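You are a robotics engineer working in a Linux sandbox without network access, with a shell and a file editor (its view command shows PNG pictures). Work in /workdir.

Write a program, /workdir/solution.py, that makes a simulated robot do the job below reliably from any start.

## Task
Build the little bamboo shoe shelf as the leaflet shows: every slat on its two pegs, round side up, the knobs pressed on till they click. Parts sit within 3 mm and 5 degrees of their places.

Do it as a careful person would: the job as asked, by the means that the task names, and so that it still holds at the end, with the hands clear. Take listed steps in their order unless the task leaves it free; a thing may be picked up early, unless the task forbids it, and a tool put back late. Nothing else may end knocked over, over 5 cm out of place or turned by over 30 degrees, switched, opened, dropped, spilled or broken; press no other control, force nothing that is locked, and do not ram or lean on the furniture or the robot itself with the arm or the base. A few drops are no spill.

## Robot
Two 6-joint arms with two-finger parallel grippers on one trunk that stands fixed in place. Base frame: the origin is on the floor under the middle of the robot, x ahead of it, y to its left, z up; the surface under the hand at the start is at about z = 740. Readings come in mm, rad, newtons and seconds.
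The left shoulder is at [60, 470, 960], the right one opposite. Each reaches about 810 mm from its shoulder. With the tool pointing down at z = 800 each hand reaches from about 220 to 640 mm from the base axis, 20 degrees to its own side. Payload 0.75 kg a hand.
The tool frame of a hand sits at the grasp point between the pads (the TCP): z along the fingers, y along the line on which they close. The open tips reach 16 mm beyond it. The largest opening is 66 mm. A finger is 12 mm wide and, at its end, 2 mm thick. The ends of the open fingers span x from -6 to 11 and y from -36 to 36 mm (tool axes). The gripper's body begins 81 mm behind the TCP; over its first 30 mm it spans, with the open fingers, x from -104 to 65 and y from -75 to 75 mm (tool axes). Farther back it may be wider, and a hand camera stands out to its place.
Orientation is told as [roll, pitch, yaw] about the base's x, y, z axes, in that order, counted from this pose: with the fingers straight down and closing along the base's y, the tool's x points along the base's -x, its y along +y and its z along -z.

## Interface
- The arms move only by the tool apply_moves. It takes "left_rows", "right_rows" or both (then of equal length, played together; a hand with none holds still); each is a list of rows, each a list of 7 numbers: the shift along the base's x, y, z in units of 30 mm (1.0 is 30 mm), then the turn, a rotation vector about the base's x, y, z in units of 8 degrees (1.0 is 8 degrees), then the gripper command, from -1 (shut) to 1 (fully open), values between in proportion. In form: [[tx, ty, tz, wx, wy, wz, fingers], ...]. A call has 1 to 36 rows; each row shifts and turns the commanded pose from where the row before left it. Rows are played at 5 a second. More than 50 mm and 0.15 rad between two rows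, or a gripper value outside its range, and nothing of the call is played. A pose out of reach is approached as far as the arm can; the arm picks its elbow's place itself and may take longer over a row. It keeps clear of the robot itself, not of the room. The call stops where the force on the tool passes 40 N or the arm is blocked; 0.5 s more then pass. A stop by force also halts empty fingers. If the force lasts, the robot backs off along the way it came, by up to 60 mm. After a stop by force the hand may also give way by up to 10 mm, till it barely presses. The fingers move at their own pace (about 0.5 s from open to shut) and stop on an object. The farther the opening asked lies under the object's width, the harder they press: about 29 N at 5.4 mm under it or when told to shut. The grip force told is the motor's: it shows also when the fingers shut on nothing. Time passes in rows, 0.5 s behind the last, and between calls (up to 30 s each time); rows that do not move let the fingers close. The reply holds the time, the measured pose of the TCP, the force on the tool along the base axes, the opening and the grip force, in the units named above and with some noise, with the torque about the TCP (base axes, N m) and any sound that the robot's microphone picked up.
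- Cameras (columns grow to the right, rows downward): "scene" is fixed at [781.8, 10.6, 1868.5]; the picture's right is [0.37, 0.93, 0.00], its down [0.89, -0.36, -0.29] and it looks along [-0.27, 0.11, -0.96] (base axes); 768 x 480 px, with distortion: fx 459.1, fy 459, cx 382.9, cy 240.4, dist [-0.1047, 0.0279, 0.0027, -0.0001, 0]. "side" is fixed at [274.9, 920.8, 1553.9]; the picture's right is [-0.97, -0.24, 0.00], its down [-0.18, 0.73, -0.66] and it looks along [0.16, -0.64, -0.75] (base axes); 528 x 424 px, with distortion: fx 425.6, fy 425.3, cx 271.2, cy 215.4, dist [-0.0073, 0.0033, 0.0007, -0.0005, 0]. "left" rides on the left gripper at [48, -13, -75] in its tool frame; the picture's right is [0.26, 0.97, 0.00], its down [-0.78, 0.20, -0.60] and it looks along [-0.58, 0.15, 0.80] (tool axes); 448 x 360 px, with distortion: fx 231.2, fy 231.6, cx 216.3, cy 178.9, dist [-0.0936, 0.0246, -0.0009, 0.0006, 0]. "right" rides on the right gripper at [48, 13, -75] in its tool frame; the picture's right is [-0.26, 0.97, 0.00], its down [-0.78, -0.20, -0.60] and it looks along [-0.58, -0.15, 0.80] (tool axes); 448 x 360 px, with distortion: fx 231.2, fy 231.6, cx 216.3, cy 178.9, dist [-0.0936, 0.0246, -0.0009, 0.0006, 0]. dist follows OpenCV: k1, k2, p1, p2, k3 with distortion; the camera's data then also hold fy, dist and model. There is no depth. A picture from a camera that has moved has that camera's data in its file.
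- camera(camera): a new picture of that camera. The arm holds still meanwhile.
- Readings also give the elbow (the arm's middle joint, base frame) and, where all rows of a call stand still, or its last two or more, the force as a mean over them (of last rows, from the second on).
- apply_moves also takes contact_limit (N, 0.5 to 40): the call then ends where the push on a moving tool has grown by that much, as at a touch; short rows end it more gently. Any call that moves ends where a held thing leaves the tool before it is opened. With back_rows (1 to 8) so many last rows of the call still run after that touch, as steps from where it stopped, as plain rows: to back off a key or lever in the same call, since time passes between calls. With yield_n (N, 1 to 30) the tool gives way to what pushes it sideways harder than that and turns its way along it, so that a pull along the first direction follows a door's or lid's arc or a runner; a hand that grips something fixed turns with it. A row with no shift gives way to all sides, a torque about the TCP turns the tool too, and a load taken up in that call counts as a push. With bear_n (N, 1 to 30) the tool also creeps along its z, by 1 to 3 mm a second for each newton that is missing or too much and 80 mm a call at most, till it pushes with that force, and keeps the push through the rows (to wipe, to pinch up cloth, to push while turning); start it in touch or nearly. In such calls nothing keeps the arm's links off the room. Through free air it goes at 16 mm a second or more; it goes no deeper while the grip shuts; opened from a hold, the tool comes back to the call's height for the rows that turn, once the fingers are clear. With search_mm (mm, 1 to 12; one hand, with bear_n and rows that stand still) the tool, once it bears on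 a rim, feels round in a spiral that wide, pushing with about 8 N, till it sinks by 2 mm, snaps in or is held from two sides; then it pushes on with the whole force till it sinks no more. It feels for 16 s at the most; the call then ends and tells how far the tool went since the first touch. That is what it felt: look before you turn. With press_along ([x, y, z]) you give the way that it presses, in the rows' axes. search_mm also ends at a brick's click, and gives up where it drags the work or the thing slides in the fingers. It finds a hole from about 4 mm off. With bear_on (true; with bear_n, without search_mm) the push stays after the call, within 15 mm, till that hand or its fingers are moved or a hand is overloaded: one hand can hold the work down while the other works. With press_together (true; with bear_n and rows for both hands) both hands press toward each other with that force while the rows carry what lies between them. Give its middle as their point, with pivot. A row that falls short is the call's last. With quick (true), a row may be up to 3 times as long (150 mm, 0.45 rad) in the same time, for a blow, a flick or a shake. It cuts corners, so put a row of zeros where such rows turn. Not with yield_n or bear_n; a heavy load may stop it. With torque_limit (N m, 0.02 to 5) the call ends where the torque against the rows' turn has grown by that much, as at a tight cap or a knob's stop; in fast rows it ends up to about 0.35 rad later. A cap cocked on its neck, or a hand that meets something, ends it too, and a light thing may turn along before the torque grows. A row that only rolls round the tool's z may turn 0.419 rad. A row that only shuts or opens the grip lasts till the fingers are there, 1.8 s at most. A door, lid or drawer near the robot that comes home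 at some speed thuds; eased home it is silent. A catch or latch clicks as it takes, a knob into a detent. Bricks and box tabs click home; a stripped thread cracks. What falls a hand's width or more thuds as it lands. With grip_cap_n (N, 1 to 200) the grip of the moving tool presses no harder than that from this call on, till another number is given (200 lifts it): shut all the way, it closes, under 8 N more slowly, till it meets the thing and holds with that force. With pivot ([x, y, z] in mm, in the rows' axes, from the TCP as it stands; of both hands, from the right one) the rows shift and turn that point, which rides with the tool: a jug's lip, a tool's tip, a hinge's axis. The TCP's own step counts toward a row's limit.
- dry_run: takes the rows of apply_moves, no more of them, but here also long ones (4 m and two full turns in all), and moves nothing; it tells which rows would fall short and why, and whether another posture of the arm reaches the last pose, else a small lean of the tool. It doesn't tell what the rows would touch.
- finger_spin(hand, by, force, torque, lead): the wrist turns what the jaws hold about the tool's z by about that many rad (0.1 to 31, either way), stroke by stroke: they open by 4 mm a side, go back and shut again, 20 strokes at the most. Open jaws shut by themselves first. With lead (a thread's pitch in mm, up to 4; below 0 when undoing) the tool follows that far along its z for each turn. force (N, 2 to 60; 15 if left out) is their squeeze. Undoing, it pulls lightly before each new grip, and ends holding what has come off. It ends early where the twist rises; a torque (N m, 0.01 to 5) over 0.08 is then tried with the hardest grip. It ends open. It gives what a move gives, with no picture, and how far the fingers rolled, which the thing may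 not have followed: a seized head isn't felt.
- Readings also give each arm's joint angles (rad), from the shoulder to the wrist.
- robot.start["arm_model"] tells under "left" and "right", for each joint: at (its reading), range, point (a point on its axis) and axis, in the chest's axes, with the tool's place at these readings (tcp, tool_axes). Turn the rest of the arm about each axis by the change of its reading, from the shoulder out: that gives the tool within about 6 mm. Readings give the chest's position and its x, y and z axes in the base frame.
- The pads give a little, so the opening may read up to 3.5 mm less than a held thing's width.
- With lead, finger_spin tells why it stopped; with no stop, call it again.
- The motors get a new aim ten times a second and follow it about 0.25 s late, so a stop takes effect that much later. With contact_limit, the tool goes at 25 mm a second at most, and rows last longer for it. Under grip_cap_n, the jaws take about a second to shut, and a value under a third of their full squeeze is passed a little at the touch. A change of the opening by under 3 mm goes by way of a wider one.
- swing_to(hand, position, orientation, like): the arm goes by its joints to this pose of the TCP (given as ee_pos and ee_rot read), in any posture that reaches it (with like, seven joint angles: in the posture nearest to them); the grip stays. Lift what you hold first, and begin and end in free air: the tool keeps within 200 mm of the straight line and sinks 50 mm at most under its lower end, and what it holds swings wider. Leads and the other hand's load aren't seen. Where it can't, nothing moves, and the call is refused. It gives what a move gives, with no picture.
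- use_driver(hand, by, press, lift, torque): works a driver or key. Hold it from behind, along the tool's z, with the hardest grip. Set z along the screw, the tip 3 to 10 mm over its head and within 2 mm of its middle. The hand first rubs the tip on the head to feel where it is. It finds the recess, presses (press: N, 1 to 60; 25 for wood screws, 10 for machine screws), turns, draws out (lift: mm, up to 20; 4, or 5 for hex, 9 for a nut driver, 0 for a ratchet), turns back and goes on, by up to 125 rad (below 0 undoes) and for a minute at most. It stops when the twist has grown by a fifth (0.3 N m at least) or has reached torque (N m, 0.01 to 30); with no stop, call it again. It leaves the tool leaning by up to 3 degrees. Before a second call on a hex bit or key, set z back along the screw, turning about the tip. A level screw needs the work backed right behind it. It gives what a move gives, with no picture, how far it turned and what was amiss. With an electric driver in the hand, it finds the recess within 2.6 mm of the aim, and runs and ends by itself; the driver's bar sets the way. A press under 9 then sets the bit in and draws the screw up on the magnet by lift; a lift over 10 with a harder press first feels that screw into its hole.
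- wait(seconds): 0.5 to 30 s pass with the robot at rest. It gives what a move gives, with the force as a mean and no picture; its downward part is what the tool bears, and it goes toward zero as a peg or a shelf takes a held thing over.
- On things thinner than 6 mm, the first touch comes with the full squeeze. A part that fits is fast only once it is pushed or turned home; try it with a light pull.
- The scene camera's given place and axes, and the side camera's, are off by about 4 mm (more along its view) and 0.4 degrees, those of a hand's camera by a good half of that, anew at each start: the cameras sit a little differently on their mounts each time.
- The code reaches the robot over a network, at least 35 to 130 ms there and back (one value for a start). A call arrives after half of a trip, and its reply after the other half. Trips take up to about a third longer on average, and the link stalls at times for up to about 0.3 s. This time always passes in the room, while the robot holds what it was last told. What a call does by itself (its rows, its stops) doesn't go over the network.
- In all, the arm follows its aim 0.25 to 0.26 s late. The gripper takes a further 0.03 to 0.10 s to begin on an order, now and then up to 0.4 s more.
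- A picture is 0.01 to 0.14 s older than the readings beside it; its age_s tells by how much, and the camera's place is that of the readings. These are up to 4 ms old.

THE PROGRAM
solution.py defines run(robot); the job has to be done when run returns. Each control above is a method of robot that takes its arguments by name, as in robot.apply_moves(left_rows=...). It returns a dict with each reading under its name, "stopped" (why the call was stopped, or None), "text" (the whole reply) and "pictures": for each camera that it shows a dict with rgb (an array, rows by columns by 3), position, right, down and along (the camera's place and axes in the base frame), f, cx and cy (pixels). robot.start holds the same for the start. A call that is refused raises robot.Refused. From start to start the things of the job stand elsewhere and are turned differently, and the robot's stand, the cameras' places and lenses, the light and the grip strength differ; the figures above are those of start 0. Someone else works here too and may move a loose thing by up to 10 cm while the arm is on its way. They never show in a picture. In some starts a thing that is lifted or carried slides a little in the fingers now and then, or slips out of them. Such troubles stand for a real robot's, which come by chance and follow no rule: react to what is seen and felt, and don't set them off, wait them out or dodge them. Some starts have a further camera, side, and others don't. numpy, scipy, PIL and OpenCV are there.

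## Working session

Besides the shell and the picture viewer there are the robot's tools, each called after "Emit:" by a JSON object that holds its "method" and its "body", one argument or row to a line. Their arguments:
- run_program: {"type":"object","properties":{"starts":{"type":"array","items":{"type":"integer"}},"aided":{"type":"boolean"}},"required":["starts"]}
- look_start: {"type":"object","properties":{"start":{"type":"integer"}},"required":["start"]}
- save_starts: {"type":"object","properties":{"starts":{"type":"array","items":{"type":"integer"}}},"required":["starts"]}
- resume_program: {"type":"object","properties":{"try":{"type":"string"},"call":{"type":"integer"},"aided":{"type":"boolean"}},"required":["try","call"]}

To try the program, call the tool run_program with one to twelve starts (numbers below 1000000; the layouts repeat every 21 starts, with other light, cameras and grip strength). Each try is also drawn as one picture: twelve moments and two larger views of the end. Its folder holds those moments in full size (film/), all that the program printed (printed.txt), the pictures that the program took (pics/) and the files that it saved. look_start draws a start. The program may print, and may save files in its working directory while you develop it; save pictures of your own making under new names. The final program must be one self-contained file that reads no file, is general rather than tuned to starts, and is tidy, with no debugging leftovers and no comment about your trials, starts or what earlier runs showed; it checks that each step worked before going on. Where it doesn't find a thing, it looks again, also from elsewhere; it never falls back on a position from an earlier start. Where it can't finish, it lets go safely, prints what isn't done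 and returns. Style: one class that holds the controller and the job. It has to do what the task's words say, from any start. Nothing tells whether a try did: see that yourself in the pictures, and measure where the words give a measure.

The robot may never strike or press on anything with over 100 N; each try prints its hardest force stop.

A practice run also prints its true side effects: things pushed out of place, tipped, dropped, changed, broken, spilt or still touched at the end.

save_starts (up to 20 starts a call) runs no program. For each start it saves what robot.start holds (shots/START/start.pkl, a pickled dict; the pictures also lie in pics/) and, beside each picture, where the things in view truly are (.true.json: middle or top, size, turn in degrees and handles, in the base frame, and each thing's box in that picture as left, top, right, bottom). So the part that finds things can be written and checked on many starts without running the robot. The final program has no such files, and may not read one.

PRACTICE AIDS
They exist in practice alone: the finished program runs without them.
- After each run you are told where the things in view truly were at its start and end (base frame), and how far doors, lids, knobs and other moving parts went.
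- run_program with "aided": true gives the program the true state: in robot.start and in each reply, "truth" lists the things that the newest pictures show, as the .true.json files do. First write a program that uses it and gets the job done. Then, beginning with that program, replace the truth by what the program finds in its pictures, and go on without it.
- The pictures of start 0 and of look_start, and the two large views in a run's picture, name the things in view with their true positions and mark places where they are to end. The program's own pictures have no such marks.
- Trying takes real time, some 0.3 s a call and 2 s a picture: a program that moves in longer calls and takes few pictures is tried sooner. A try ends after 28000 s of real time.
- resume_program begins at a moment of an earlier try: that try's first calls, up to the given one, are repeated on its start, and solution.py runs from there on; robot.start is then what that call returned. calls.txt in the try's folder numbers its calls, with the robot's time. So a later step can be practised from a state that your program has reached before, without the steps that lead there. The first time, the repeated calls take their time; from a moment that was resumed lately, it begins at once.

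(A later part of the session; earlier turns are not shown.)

```bash
cd /workdir && cat src/f_plan.py
```

```text
    # ------------------------------------------------------------ planning

    def part_boxes(self, part, pose=None):
        pose = self.pose(part) if pose is None else pose
        return [(pose @ shift(*centre), half) for centre, half in part.shape.boxes]

    def obstacles(self, without=None, coming=()):
        """Boxes of all that stands around, of the robot's stand and of the parts that will fill the coming seats."""
        boxes = self.leaflets + [(arm.shoulder @ shift(0, -arm.side * inward, z), np.array(half)) for arm in self.arms
                                 for inward, z, half in ((0, -180, (110, 110, 130)), (190, -195, (130, 300, 60)))]
        for part in self.parts:
            leaves = coming and part.seat and part.seat.base is self.holder
            if part is not without and not part.lost and not part.arm and not leaves:
                boxes = boxes + self.part_boxes(part)
        for seat in coming:
            boxes = boxes + self.part_boxes(Record(shape=self.models[seat.kind]), self.seat_pose(seat))
        return boxes

    def room_around(self, part, poses, others):
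        boxes = [box for other in others for box in self.part_boxes(other)]
        return ball_gaps(apply(poses, part.shape.balls[:, :3]), part.shape.balls[:, 3], boxes).min(-1)

    def arm_gaps(self, arm, angles, opening, boxes, load=None):
        """For each posture, the least spare room of the hand, the forearm and the load; also that over clutter."""
        frames = self.true_links(arm, angles)
        balls = hand_balls(arm.side, opening)
        if load:
            balls = np.vstack([balls, np.c_[apply(self.own_pose(load), load.shape.balls[:, :3]), load.shape.balls[:, 3:]]])
        forearm = [(0, 0, z, 42, 8) for z in range(0, 300, 50)]
        centres = np.concatenate([apply(frames[6], balls[:, :3]), apply(frames[2], np.array(forearm)[:, :3])], -2)
        radii, margins = np.vstack([balls, forearm])[:, 3:].T
        height = centres[..., Z] - TABLE_Z - radii
        spare = np.minimum(ball_gaps(centres, radii, boxes), np.where(margins > 1, height, height + 4)) - margins
        if self.clutter is None:
            return spare.min(-1), spare.min(-1)
        return spare.min(-1), np.maximum(on_map(self.clutter, centres) - radii, height - 45).min(-1)

    def pose_costs(self, arm, tools, opening, lift, boxes):
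        """How awkward it is to grasp or let go at each tool pose; infinite where the arm can't.

        Near a straight elbow or wrist the tool is hard to place finely.
        """
        costs, which = np.full(len(tools), np.inf), np.arange(len(tools))
        wrists = tools[:, :3, 3] - HAND_LENGTH * tools[:, :3, 2] - arm.shoulder[:3, 3]
        which = which[norm(wrists, axis=1) < 625]
        costs[which] = 0
        for stage in (shift(z=lift) @ tools, tools @ shift(z=-BACK_OFF), tools):
            if len(which):
                angles = self.angles_for(arm, stage[which])
                spare = np.minimum(angles - JOINT_LOW, JOINT_HIGH - angles).min(1)
                costs[which] += np.where(spare > 0, 1.5 * np.square(np.maximum(1 - spare / 0.25, 0)), np.inf)
                costs[which] += 2.5 * np.square(np.maximum(1.05 - angles[:, 2], 0) / 0.6)
                costs[which] += np.interp(angles[:, 4], [0.08, 0.22, 0.4], [7, 1.2, 0])
                angles, which = angles[spare > 0], which[spare > 0]
            if len(which):
                room, over_clutter = self.arm_gaps(arm, angles, opening, boxes)
                costs[which] += np.where(room > 0, np.maximum(1 - room / 3, 0) + np.clip(-over_clutter / 8, 0, 3), np.inf)
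                which = which[room > 0]
        return costs

    def place_costs(self, arm, kind, places, tools, boxes, opening=None):
        """Costs, by place, grasp and symmetric turn of the part, of having the tool at its place."""
        spins = self.grasps[kind].spins
        costs = [self.pose_costs(arm, (place.pose @ spins[None] @ tools[:, None]).reshape(-1, 4, 4),
                                 opening or WIDTH[kind] + 11, self.lift_height(kind), boxes)
                 for place in places]
        return np.reshape(costs, (len(places), len(tools), len(spins)))

    @staticmethod
    def seat_depth(kind):
        return {"slat": PEG_LENGTH, "post": POST_FOOT, "rail": POST_LENGTH - POST_SHOULDER,
                "knob": POST_LENGTH - POST_SHOULDER - RAIL_TOP}[kind]

    def lift_height(self, kind):
        return self.seat_depth(kind) + 22

    def place_at(self, seat, cost=0.0):
        return Record(seat=seat, pose=self.seat_pose(seat), cost=cost)

    def goals(self, part):
        """Where a part may go next: posts fill their seats in order, the far rail is best laid first."""
        for seats in self.steps:
            regrets = [(seat, part.regrets.get(seat.name, 0)) for seat in seats if seat.kind == part.kind and not seat.part]
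            free = [self.place_at(seat, regret - min(regret for _, regret in regrets)) for seat, regret in regrets]
            if free:
                free[-1].cost += 6.0 * (part.kind == "rail" and len(free) > 1)
                return free[:1] if part.kind == "post" else free
        return []

    def built_before(self, step):
        """The seats, still free, whose parts will stand in the way when this step is due."""
        return [seat for seats in self.steps[1:step] for seat in seats if not seat.part]

    def share_out(self, parts):
        """Matches parts of one kind to the free seats so that few need a stopover.

        Each part gets its regrets: the cost of the best match in which it takes a certain seat.
        """
        now, seats, columns = np.array([[min(self.pick_costs(part).min(), 30)] for part in parts]), [], []
        for step in range(len(self.steps)):
            free = [seat for seat in self.steps[step] if parts and seat.kind == parts[0].kind and not seat.part]
            if free:
                coming = self.built_before(step)
                picks = np.array([self.pick_costs(part, coming).min(2) for part in parts])
                use = self.use_costs(free[0].kind, [self.place_at(seat) for seat in free], self.obstacles(None, coming))
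                walled_in = bool(coming) & (picks.min((1, 2))[:, None] >= np.minimum(now + 2, 7))
                columns.append(np.maximum((picks[:, :, None] + use).min((1, 3)) - now, RELAY_COST * walled_in))
                seats += free
        if not seats:
            return []
        extra = np.hstack(columns)
        costs = np.interp(extra, [0, RELAY_COST, 3 * RELAY_COST], [0, RELAY_COST, 1.5 * RELAY_COST])
        for (row, part), (column, seat) in product(enumerate(parts), enumerate(seats)):
            rest = np.delete(np.delete(costs, row, 0), column, 1)
            own = costs[row, column] * any(seat is other for other in self.due_step())
            part.regrets[seat.name] = 2 * (own + rest[linear_sum_assignment(rest)].sum())
        return [Record(part=parts[row], seat=seats[column], extra=extra[row, column], now=now[row, 0])
                for row, column in zip(*linear_sum_assignment(costs))]

    def stopovers(self, part, boxes):
        """Places where a part can wait for another grasp: free holes for a post, else free spots of the table.

        A rail may also lie on the lower slats.
        """
        if part.kind == "post":
            return [self.place_at(seat) for seat in self.steps[1] + self.holder_seats if not seat.part][1:]
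        x, y = np.array([*product(np.arange(self.table_front, 660, 10), range(-500, 501, 15))]).T
        balls, spots, rooms = part.shape.balls, [], []
        for yaw in {"slat": range(-90, 90, 15), "rail": range(-90, 90, 5), "knob": [0]}[part.kind]:
            poses = flat(x, y, yaw * DEG)
            centres = apply(poses, balls[:, :3])
            room = (on_map(self.clutter, centres) - balls[:, 3]).min(1) * (centres[..., X].min(1) >= self.table_front)
            if room.max() > 11:
                spots.append(poses[room > 11])
                gaps = ball_gaps(centres[room > 11], balls[:, 3], boxes + self.keep_clear)
                rooms.append(np.minimum(room[room > 11], gaps.min(1)))
        poses, room, places = np.concatenate(spots + [shift()[None]]), np.concatenate(rooms + [[0]]), []
        ends = apply(poses, np.array(MARKS[part.kind])[[0, -1]])
        merit = np.where(room > 11, np.minimum(room, 30) - np.abs(poses[:, Y, 3]) / 25, -np.inf)
        while len(places) < 70 and merit.max() > -np.inf:
            best = merit.argmax()
            places.append(Record(seat=None, pose=poses[best], cost=max(0.0, 25 - room[best]) / 7))
            apart = [norm(ends - ends[best, order], axis=2).max(1) for order in ([0, 1], [1, 0])]
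            merit[np.minimum(*apart) < 42] = -np.inf
        deck = self.pose(self.frame) @ shift(z=FRAME_TOP + SLAT_TOP)
        if part.kind == "rail" and all(seat.part for seat in self.steps[0]):
            if ball_gaps(apply(shift(z=8) @ deck, balls[:, :3]), balls[:, 3], boxes).min() > 0:
                places.append(Record(seat=None, pose=deck, cost=1.0))
        return places

    def use_costs(self, kind, places, boxes):
        """Costs, by arm, place and grasp, of setting a part down or taking it up again."""
        tools, index = np.unique(self.grasps[kind].held.round(6), axis=0, return_inverse=True)
        costs = np.array([self.place_costs(arm, kind, places, tools, boxes).min(2)[:, index.ravel()] for arm in self.arms])
        return costs + np.outer([bool(place.seat) for place in places], self.grasps[kind].blind)

    def onward_costs(self, part, relay, coming=(), detour=0.0):
        """What is left to do from the goals and, if relay, from stopovers; also from each arm's each grasp.

        The part waits at its stopover till the coming seats are filled. Going straight to a goal costs the detour.
        """
        boxes, goals = self.obstacles(part, coming), self.goals(part)
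        places = goals + (self.stopovers(part, boxes) if relay else [])
        costs, is_goal = np.array([place.cost for place in places]), np.arange(len(places)) < len(goals)
        wanted = is_goal & (costs < (7 if np.isinf(detour) else np.inf))
        use, left = self.use_costs(part.kind, places, boxes), np.where(wanted, costs, np.inf)
        for hop in range(2):
            once_held = (use + left[:, None]).min(1) + self.grasps[part.kind].cost
            from_there = (use + once_held[:, None]).min((0, 2)) + costs + 5
            left = np.where(is_goal, costs + detour, np.minimum(left, from_there))
            if coming and not hop:
                use = self.use_costs(part.kind, places, self.obstacles(part))
        return Record(places=places, left=left, once_held=(use + left[:, None]).min(1))

    def pick_costs(self, part, coming=()):
        """Costs of taking a part where it is, by arm, grasp and symmetric turn."""
        table, boxes = self.grasps[part.kind], self.obstacles(part, coming)
        costs = np.zeros((2, len(table.cost), len(table.spins)))
        for (number, arm), opening in product(enumerate(self.arms), np.unique(table.opening)):
            same = table.opening == opening
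            costs[number, same] = self.place_costs(arm, part.kind, [Record(pose=self.pose(part))],
                                                   table.approach[same], boxes, opening)[0]
        return costs + table.cost[:, None]

    def plan_move(self, part, onward):
        """The cheapest arm and grasp for a part; after setbacks with it, chance varies the choice."""
        total = self.pick_costs(part) + onward.once_held[..., None]
        for shape in ((2, 1, 1), (total.shape[1], 1), total.shape[2]):
            total += 1.5 * min(part.setbacks, 4) * self.random.random(shape)
        number, grasp, spin = np.unravel_index(total.argmin(), total.shape)
        return Record(cost=total.min(), part=part, arm=self.arms[number], grasp=grasp,
                      spin=self.grasps[part.kind].spins[spin], onward=onward)

    def plan_put(self, arm, onward):
        """The best place, and turn of the part there, for the load as it really sits in the fingers."""
        part = arm.load
        costs = self.place_costs(arm, part.kind, onward.places, inv(self.own_pose(part))[None], self.obstacles(part))
        costs = costs[:, 0] + onward.left[:, None]
        place, spin = np.unravel_index(costs.argmin(), costs.shape)
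        return Record(cost=costs.min(), place=onward.places[place], spin=self.grasps[part.kind].spins[spin])

    def travel(self, arm, goal):
        """Moves to these joint readings through free air, raising the arm or going round as far as needed."""
        amounts = np.array([*product((0, 0.06, 0.14, 0.25, 0.4, 0.6), repeat=2)])[..., None]
        ends, boxes, best = np.array([arm.angles, self.within_reach(arm, goal)]), self.obstacles(), Record(cost=np.inf)
        for scatter in (0, 0.4, 0.4, 0.7, 0.7, 1, 1):
            ways = [0, -1, 0.3, 0, 0.7, 0] + scatter * self.random.standard_normal((len(amounts), 2, 6))
            vias = np.clip(ends + amounts * ways, np.minimum(JOINT_LOW, ends), np.maximum(JOINT_HIGH, ends))
            routes = np.concatenate([0 * vias[:, :1] + arm.angles, vias, 0 * vias[:, :1] + goal], 1)
            postures = np.concatenate([np.linspace(routes[:, leg], routes[:, leg + 1], count, axis=1)
                                       for leg, count in enumerate((14, 30, 14))], 1)
            room = np.minimum(*self.arm_gaps(arm, postures, arm.opening if arm.load else arm.asked, boxes, arm.load))
            steps = norm(np.diff(links(postures)[-1][..., :3, 3], axis=1), axis=2)
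            squeeze = np.maximum(np.minimum(room[:, [0, -1]].min(1), 10) - room.min(1), 0)
            cost = (steps * (1 + np.square(np.maximum(26 - room[:, 1:], 0) / 4))).sum(1) + 1000 * squeeze
            k = cost.argmin()
            if cost[k] < best.cost:
                best = Record(cost=cost[k], route=routes[k], squeeze=squeeze[k], room=room[k].min())
            if best.squeeze < 1.5:
                break
        if best.squeeze > 3 and best.room < 0:
            raise Trouble(f"no free way for the {arm.name} arm")
        self.follow(arm, [b for a, b in zip(best.route, best.route[1:]) if np.abs(b - a).max() > 1e-6] or [goal])
        arm.command = arm.shoulder @ links(arm.angles + arm.way * FRICTION)[-1]
```

```bash
cd /workdir && cat src/c_state.py
```

```text
# ---------------------------------------------------------------- the builder

def doubt(along=0.0, across=None, up=None, roll=0.0, pitch=None, yaw=None):
    """Standard deviations of a pose; those left out repeat the first of their three."""
    return np.array([along, along if across is None else across, along if up is None else up,
                     roll, roll if pitch is None else pitch, roll if yaw is None else yaw])


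ON_TABLE = doubt(4, up=0.15, roll=0.002, yaw=0.04)
ASTRAY = doubt(4, up=5, roll=0.07)
JOSTLE = doubt(0.7, up=0.05, roll=0.0005, yaw=0.004)
# How far seated parts may move at a touch, and the play that they have on what bears them.
SWAY = {"post": doubt(roll=0.016, yaw=0), "rail": doubt(4, up=0.05, yaw=0.03), "knob": doubt(4, up=0),
        "slat": doubt(4, up=0, yaw=0.06)}
PLAY = {"post": 5.0, "rail": 0.6, "knob": 0.3, "slat": 0.4}
# How far a held part may have slid and swung between the pads, and how far it swings when it meets something.
IN_HAND = {kind: doubt(slide, 0.4, roll=0.015, pitch=swing)
           for kind, slide, swing in (("slat", 7, 0.1), ("rail", 4, 0.05), ("post", 3, 0.05), ("knob", 2, 0.02))}
SWING = {"slat": 0.004, "rail": 0.012, "post": 0.03, "knob": 0.01}
ARM_WANDER = doubt(0.5, roll=0.002)


class Trouble(Exception):
    """A step did not work out; the job goes on from what is then seen."""


class ShelfBuilder:
    def __init__(self, robot):
        self.robot = robot
        self.models, self.grasps = models(), {kind: grasp_table(kind) for kind in WIDTH}
        self.mean, self.cov, self.random = np.zeros(0), np.zeros((0, 0)), np.random.default_rng(0)
        self.cameras = {name: self.new_camera(picture, camera_pose(picture), doubt(3, roll=0.005))
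                        for name, picture in robot.start["pictures"].items() if name in ("scene", "side")}
        self.arms = [self.new_arm("left", 1), self.new_arm("right", -1)]
        counts = {"frame": 1, "holder": 1, "post": 4, "rail": 2, "slat": 10, "knob": 4}
        self.parts = [self.new_body(kind, None, doubt()) for kind, count in counts.items() for _ in range(count)]
        self.frame, self.holder = self.parts[:2]
        self.steps = self.leaflet_steps()
        self.holder_seats = [self.new_seat("post", self.holder, shift(0, (k - 1.5) * HOLDER_PITCH, 7))
                             for k in range(4)]
        self.seats = sum(self.steps, self.holder_seats)
        for post, seat in zip(self.parts[2:], self.holder_seats):
            post.seat, seat.part = seat, post
        self.leaflets, self.keep_clear, self.clutter, self.table_front = [], [], None, None
        self.current, self.heard, self.phantoms, self.lookalikes = self.frame, "", [], 0

    def new_arm(self, name, side):
        start, chain = self.robot.start, self.robot.start["arm_model"][name]
        tool = self.read_tool(start, name)
        shoulder = shift(*np.add(start["chest position"], chain["point"][1]).round())
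        angles = joint_angles(inv(shoulder) @ tool)
        arm = Record(name=name, side=side, shoulder=shoulder, angles=angles, command=tool, way=np.zeros(6),
                     opening=start[name + "_opening"], asked=FULL_OPENING, load=None, parked=False, picked_at=None, aim=None,
                     offset=self.new_unknowns([0.04] * 6),
                     flex=self.new_unknowns([0, 0.005, 0.006, 0.012, 0.012, 0]),
                     base=self.new_unknowns(doubt(2, roll=0.004)), wander=self.new_unknowns(ARM_WANDER))
        mount = inv(tool) @ camera_pose(start["pictures"][name])
        self.cameras[name] = self.new_camera(start["pictures"][name], mount, doubt(2.5, roll=0.005), arm)
        arm.fingers = [self.new_body(kind, shift(y=way * arm.opening / 2), doubt(0.5, roll=0.003), arm)
                       for kind, way in (("finger-", -1), ("finger+", 1))]
        return arm

    def new_camera(self, picture, pose, spread, arm=None):
        """Besides its pose, a camera has an unknown swell (pixels) of each material's outline."""
        camera, glare = self.new_body("camera", pose, spread, arm), np.mean(picture["rgb"] > 250)
        camera.swell = self.new_unknowns((0.12 + 2 * glare) * (np.arange(len(COLOURS)) != TABLE))
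        return camera

    def new_body(self, kind, pose, spread, arm=None):
        """Anything with a pose: in the base frame or, if an arm bears it, in that arm's tool frame."""
        return Record(kind=kind, shape=self.models.get(kind), home=pose, slot=self.new_unknowns(spread), arm=arm,
                      seat=None, lost=pose is None, sighted=False, number=len(self.mean), setbacks=0, moves=0, regrets={})

    @staticmethod
    def new_seat(kind, base, place, anchors=()):
        """A part's place on the frame or holder; anchors are the (seat, point) pairs that it goes onto."""
        return Record(kind=kind, base=base, place=place, anchors=anchors, part=None, name=(base.kind, *place[:3, 3]))

    def leaflet_steps(self):
        frame, rows = self.frame, np.arange(-2, 3) * PEG_PITCH
        shoulder = FRAME_TOP - POST_FOOT + POST_SHOULDER
        tip, peg = (0, 0, POST_LENGTH), RAIL_TOP + PEG_LENGTH
        lower = [self.new_seat("slat", frame, shift(0, y, FRAME_TOP)) for y in rows]
        posts = [self.new_seat("post", frame, shift(x, y, FRAME_TOP - POST_FOOT))
                 for x in (RAIL_X, -RAIL_X) for y in (-HOLE_Y, HOLE_Y)]
        rails = [self.new_seat("rail", frame, shift(pair[0].place[0, 3], 0, shoulder), [(post, tip) for post in pair])
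                 for pair in (posts[:2], posts[2:])]
        knobs = [self.new_seat("knob", frame, shift(*post.place[:2, 3], shoulder + RAIL_TOP), [(post, tip)])
                 for post in posts]
        upper = [self.new_seat("slat", frame, shift(0, y, shoulder + RAIL_TOP), [(rail, (0, y, peg)) for rail in rails])
                 for y in rows]
        return [lower, posts, rails, knobs, upper]

    # ------------------------------------------------------------ what is known

    def new_unknowns(self, spread):
        slot = slice(len(self.mean), len(self.mean) + len(spread))
        self.mean, self.cov = np.pad(self.mean, (0, len(spread))), np.pad(self.cov, (0, len(spread)))
        self.cov[slot, slot] = np.diag(np.square(spread))
        return slot

    def true_links(self, arm, angles):
        bent = angles + self.mean[arm.offset] + self.mean[arm.flex] * gravity_torques(angles)
        shoulder = nudge(arm.shoulder, self.mean[arm.base])
        return [shoulder @ frame for frame in links(bent)]

    def tool(self, arm):
        return nudge(self.true_links(arm, arm.angles)[-1], self.mean[arm.wander])

    def angles_for(self, arm, tool):
        """The joint readings at which the tool truly has this pose."""
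        wander = nudge(np.eye(4), -self.mean[arm.wander])
        tool = np.array(tool)
        tool[..., :3, :3], tool[..., :3, 3] = wander[:3, :3] @ tool[..., :3, :3], tool[..., :3, 3] + wander[:3, 3]
        angles = joint_angles(inv(nudge(arm.shoulder, self.mean[arm.base])) @ tool) - self.mean[arm.offset]
        return angles - self.mean[arm.flex] * gravity_torques(angles - self.mean[arm.flex] * gravity_torques(angles))

    def own_pose(self, body):
        return nudge(body.home, self.mean[body.slot])

    def pose(self, body):
        return self.tool(body.arm) @ self.own_pose(body) if body.arm else self.own_pose(body)

    def tool_twist(self, arm):
        frames, twist = self.true_links(arm, arm.angles), np.zeros((6, len(self.mean)))
        joints = np.array([np.r_[np.cross(frame[:3, 3], axis), axis] for frame, axis in zip(frames, joint_axes(frames))])
        twist[:, arm.offset], twist[:, arm.flex] = joints.T, joints.T * gravity_torques(arm.angles)
        twist[:, arm.base], twist[:, arm.wander] = to_twist(arm.shoulder[:3, 3]), to_twist(frames[-1][:3, 3])
        return twist

    def twist(self, body):
        """How the body's pose in the base frame depends on the unknowns."""
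        twist = self.tool_twist(body.arm) if body.arm else np.zeros((6, len(self.mean)))
        twist[:, body.slot] = to_twist(self.pose(body)[:3, 3], self.tool(body.arm)[:3, :3] if body.arm else np.eye(3))
        return twist

    def set_pose(self, body, pose, spread, link=None):
        """Starts a body afresh; link tells how its error follows from the errors of the other unknowns."""
        link = np.zeros((6, len(self.mean))) if link is None else link
        shared = link @ self.cov
        self.cov[body.slot], self.cov[:, body.slot] = shared, shared.T
        self.cov[body.slot, body.slot] = shared @ link.T + np.diag(np.square(spread))
        body.home, body.lost, self.mean[body.slot] = pose, False, 0

    def family(self, body):
        return [body] + [seat.part for seat in self.seats if seat.base is body and seat.part]

    def loosen(self, body, spread):
        """Allows that a body has moved a little, together with all that sits on it."""
        effect, centre = np.zeros((len(self.mean), 6)), PAD if body.arm else self.own_pose(body)[:3, 3]
        for member in self.family(body):
            effect[member.slot] = solve(to_twist(self.own_pose(member)[:3, 3]), to_twist(centre))
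        self.cov += (effect * np.square(spread)) @ effect.T

    def tie(self, seat, other, point, play):
        """Takes in that a point of another part is, but for some play, where the seat's part expects it."""
        own = apply(inv(seat.place) @ (other.seat.place if other.seat else shift()), [point])[0]
        places = apply(self.pose(seat.part), [own])[0], apply(self.pose(other), [point])[0]
        rows = solve(to_twist(places[0]), self.twist(seat.part) - self.twist(other))[:2]
        gain = solve(rows @ self.cov @ rows.T + play ** 2 * np.eye(2), rows @ self.cov).T
        self.mean, self.cov = self.mean + gain @ (places[1] - places[0])[:2], self.cov - gain @ (rows @ self.cov)

    def sway(self, touched):
        """Allows that the posts under a seat have leant in their holes, taking along all that they bear."""
        seats = [seat for step in self.steps[1:] for seat in step
                 if seat.part and touched.anchors and seat.place[X, 3] * touched.place[X, 3] >= 0]
        for seat in seats:
            self.loosen(seat.part, SWAY[seat.kind])
        for seat in seats:
            for support, point in seat.anchors:
                if support.part:
                    self.tie(seat, support.part, point, PLAY[seat.kind])
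            if not seat.anchors:
                self.tie(seat, self.frame, seat.place[:3, 3] + [0, 0, POST_LENGTH], PLAY[seat.kind])

    def put_in_seat(self, part, seat, pose=None):
        pose = self.seat_pose(seat) if pose is None else pose
        play = doubt(0.7, up=0.3, roll=0.006, yaw=0.006)
        part.arm, part.seat, seat.part = None, seat, part
        self.set_pose(part, pose, play, solve(to_twist(pose[:3, 3]), self.twist(seat.base)))

    def unseat(self, part):
        if part.seat:
            part.seat.part, part.seat = None, None

    def lose(self, part):
        self.unseat(part)
        for member in self.family(part):
            member.lost, member.sighted = True, False

    @staticmethod
    def on_table(part, pose):
        """Whether a part with this pose rests on the table in one of its usual ways."""
        return any(abs(pose[Z, 3] - TABLE_Z - rest[Z, 3]) < 2 and norm(pose[Z, :3] - rest[Z, :3]) < 0.045
                   for rest in rests(part.kind))

    def seat_pose(self, seat):
        """Where a part has to go, given how the parts that it rests on really stand."""
        base = self.pose(seat.base)
        pose = base @ seat.place
        if seat.anchors and all(support.part for support, _ in seat.anchors):
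            drawn = np.array([apply(base @ support.place, [point])[0] for support, point in seat.anchors])
            real = np.array([apply(self.pose(support.part), [point])[0] for support, point in seat.anchors])
            yaw = np.cross(unit(drawn[1] - drawn[0]), unit(real[1] - real[0]))[Z] if len(real) > 1 else 0
            pose = nudge(pose, [*(real - drawn).mean(0)[:2], 0, 0, 0, yaw])
        return pose

    # ------------------------------------------------------------ looking

    def take_picture(self, name):
        reply = self.robot.camera(camera=name)
        self.heard += reply.get("heard", "")
        picture, camera = reply["pictures"][name], self.cameras[name]
        image, palette = balanced(picture, self.pose(camera))
        return Record(picture=picture, camera=camera, image=image, palette=palette, gradients={})

    def visible_bodies(self, view):
        return [part for part in self.parts if not part.lost] + (view.camera.arm.fingers if view.camera.arm else [])

    def outlines(self, view, chosen, spacing=3):
        """Outline points of the chosen bodies, with their places in the base frame."""
        numbers = [body.number for body in chosen]
        bodies = chosen + [body for body in self.visible_bodies(view) if body.number not in numbers]
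        scene = [(body.shape, self.pose(body)) for body in bodies]
        return outline(view, self.pose(view.camera), scene, spacing, range(len(chosen)))

    def edge_points(self, edges, bodies):
        poses = np.array([self.pose(body) for body in bodies])[edges.owner]
        return apply(poses, edges.local[:, None])[:, 0]

    def fit(self, view, bodies, prior):
        """Moves the estimate from the prior till the bodies' outlines lie on the picture's edges.

        Returns the covariance that results and, for each body, how well the picture bears it out.
        """
        for stage in range(3):
            edges = self.outlines(view, bodies) if stage != 1 else edges
            if len(edges.owner) < 10:
                return self.cov, {}
            pixels, slopes = pixel_slopes(view, self.pose(view.camera), self.edge_points(edges, bodies), edges.normal)
            rows, camera_twist = np.zeros((len(pixels), len(prior))), self.twist(view.camera)
            for index in np.unique(edges.owner):
                rows[edges.owner == index] = slopes[edges.owner == index] @ (self.twist(bodies[index]) - camera_twist)
            swell = np.eye(len(COLOURS))[edges.material] - np.eye(len(COLOURS))[edges.behind]
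            rows[:, view.camera.swell] = swell
            pixels = pixels + (swell @ self.mean[view.camera.swell])[:, None] * edges.normal
            blur = np.maximum(1, edges.scale / 3)
            reach = np.clip(3 * np.sqrt(np.abs(((rows @ self.cov) * rows).sum(1))), 2.5 * blur, (12, 5, 2.5)[stage] * blur)
            offsets, clarity = edge_offsets(view, edges, pixels, reach)
            group = edges.owner * len(COLOURS) + edges.material
            trust = clarity / (0.35 ** 2 + 0.1 ** 2 * np.bincount(group)[group]) / blur ** 2
            step = np.zeros(len(prior))
            for softness in (1, 0.5, 0.3, 0.25, 0.25):
                weighted = rows.T * trust / (1 + np.square((offsets - rows @ step) / (softness * reach)))
                gain = np.eye(len(prior)) + self.cov @ (weighted @ rows)
                step = prior - self.mean + solve(gain, self.cov @ (weighted @ (offsets + rows @ (self.mean - prior))))
            self.mean = self.mean + step
        misfit = (offsets - rows @ step) / blur
        view.edges, view.good = edges, (clarity > 0.25) & (np.abs(misfit) < 1.3)
        # In the score, small features such as holes and ends weigh more than long sides.
        feature, support = 3 * group + edges.direction, {}
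        quality, weight = view.good * np.exp(-np.square(misfit)), (np.bincount(feature)[feature] + 8) ** -0.7
        for index in np.unique(edges.owner):
            mine = edges.owner == index
            if mine.sum() >= 10:
                support[bodies[index].number] = Record(share=view.good[mine].mean(), points=mine.sum(),
                                                       score=np.average(quality[mine], weights=weight[mine]))
        cov = solve(gain, self.cov)
        return (cov + cov.T) / 2, support

    def seek(self, view, bodies, widen=1.0):
        """Tries many poses of these bodies, moving as one against the camera, and adopts the best."""
        draws = self.random.standard_normal((900, 6)) * (np.arange(900) > 0)[:, None]
        for scale in widen * np.array([1.1, 0.45, 0.2]):
            edges = self.outlines(view, bodies, 6)
            if len(edges.owner) < 6:
                return
            edges = pick_out(edges, slice(None, None, 1 + len(edges.owner) // 250))
            points, camera = self.edge_points(edges, bodies), self.pose(view.camera)
            twist = self.twist(bodies[np.bincount(edges.owner).argmax()]) - self.twist(view.camera)
            spread = twist @ self.cov @ twist.T + np.diag([1e-6] * 3 + [1e-12] * 3)
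            guesses = scale * draws @ np.linalg.cholesky(spread).T
            moved = points + guesses[:, None, :3] + np.cross(guesses[:, None, 3:], points)
            pixels = project(view.picture, apply(inv(camera), moved))
            blur = int(np.clip(np.median(norm(pixels - pixels[0], axis=2)) / 4, 1, 5))
            best = guesses[edge_scores(view, edges, pixels, blur).argmax()]
            self.mean = self.mean + self.cov @ twist.T @ solve(spread, best)

    def look(self, name, watched=()):
        """Updates the estimate from a new picture and returns how well it bears out each body.

        Watched are (body, spread) pairs: a body that doesn't match is sought as far as its spread allows.
        """
        view = self.take_picture(name)
        bodies, prior = self.visible_bodies(view), self.mean
        standing = [body for body in bodies if not body.arm]
        cov, support = self.fit(view, bodies, prior)
        for widen, enough in ((0, 0.83), (1.2, 0.75), (2, 0.7)):
            best = self.mean, cov, support
            if self.agreement(standing, support) > enough:
                break
            if widen:
                self.mean = prior
                self.seek(view, standing, widen)
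            cov, support = self.fit(view, bodies, prior)
            if self.agreement(standing, support) < self.agreement(standing, best[2]):
                self.mean, cov, support = best
        for body, spread in watched:
            if body.number in support and support[body.number].score < 0.68:
                cov, support = self.seek_again(view, body, spread, prior, cov, support)
        view.support = support
        if self.agreement(standing, support) < 0.4:
            self.mean, view.support = prior, {}
            return view
        matched = [body for body in bodies if body.number in support and support[body.number].share > 0.4]
        self.cov = self.fit(view, matched, prior)[0] if len(matched) < len(support) and matched else cov
        return view

    def seek_again(self, view, body, spread, prior, cov, support):
        """Seeks one body more widely, a held one also lower down; the farther off, the better it has to match."""
        mean, before, points = self.mean, self.cov, apply(self.own_pose(body), body.shape.balls[:, :3])
        self.cov = cov.copy()
        self.loosen(body, spread)
        best = Record(score=support[body.number].score, mean=None)
        for sag, widen in [(0, 0), (0, 0.4), (0, 1)] + ([(4, 0), (8, 0)] if body.arm else [(0, 1.5)]):
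            self.mean = mean.copy()
            if sag:
                self.mean[body.slot][:3] -= sag * self.tool(body.arm)[Z, :3]
            if widen:
                self.seek(view, self.family(body), widen)
            new = self.fit(view, self.family(body), mean)[1].get(body.number)
            moved = norm(apply(self.own_pose(body), body.shape.balls[:, :3]) - points, axis=1).max()
            if new and new.share > 0.5 and new.score > 0.45 and new.score - min(0.06 + moved / 50, 0.2) > best.score:
                best = Record(score=new.score - min(0.05 + moved / 50, 0.19), mean=self.mean)
        self.mean, self.cov = mean if best.mean is None else best.mean, before
        if best.mean is None:
            return cov, support
        self.loosen(body, spread)
        return self.fit(view, self.visible_bodies(view), prior)

    @staticmethod
    def agreement(bodies, support):
        seen = [support[body.number] for body in bodies if body.number in support]
        return np.average([s.share for s in seen], weights=[np.sqrt(s.points) for s in seen]) if seen else 1.0

    @staticmethod
    def confirmed(view, body, share=0.5):
        return body.number in view.support and view.support[body.number].share > share
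```

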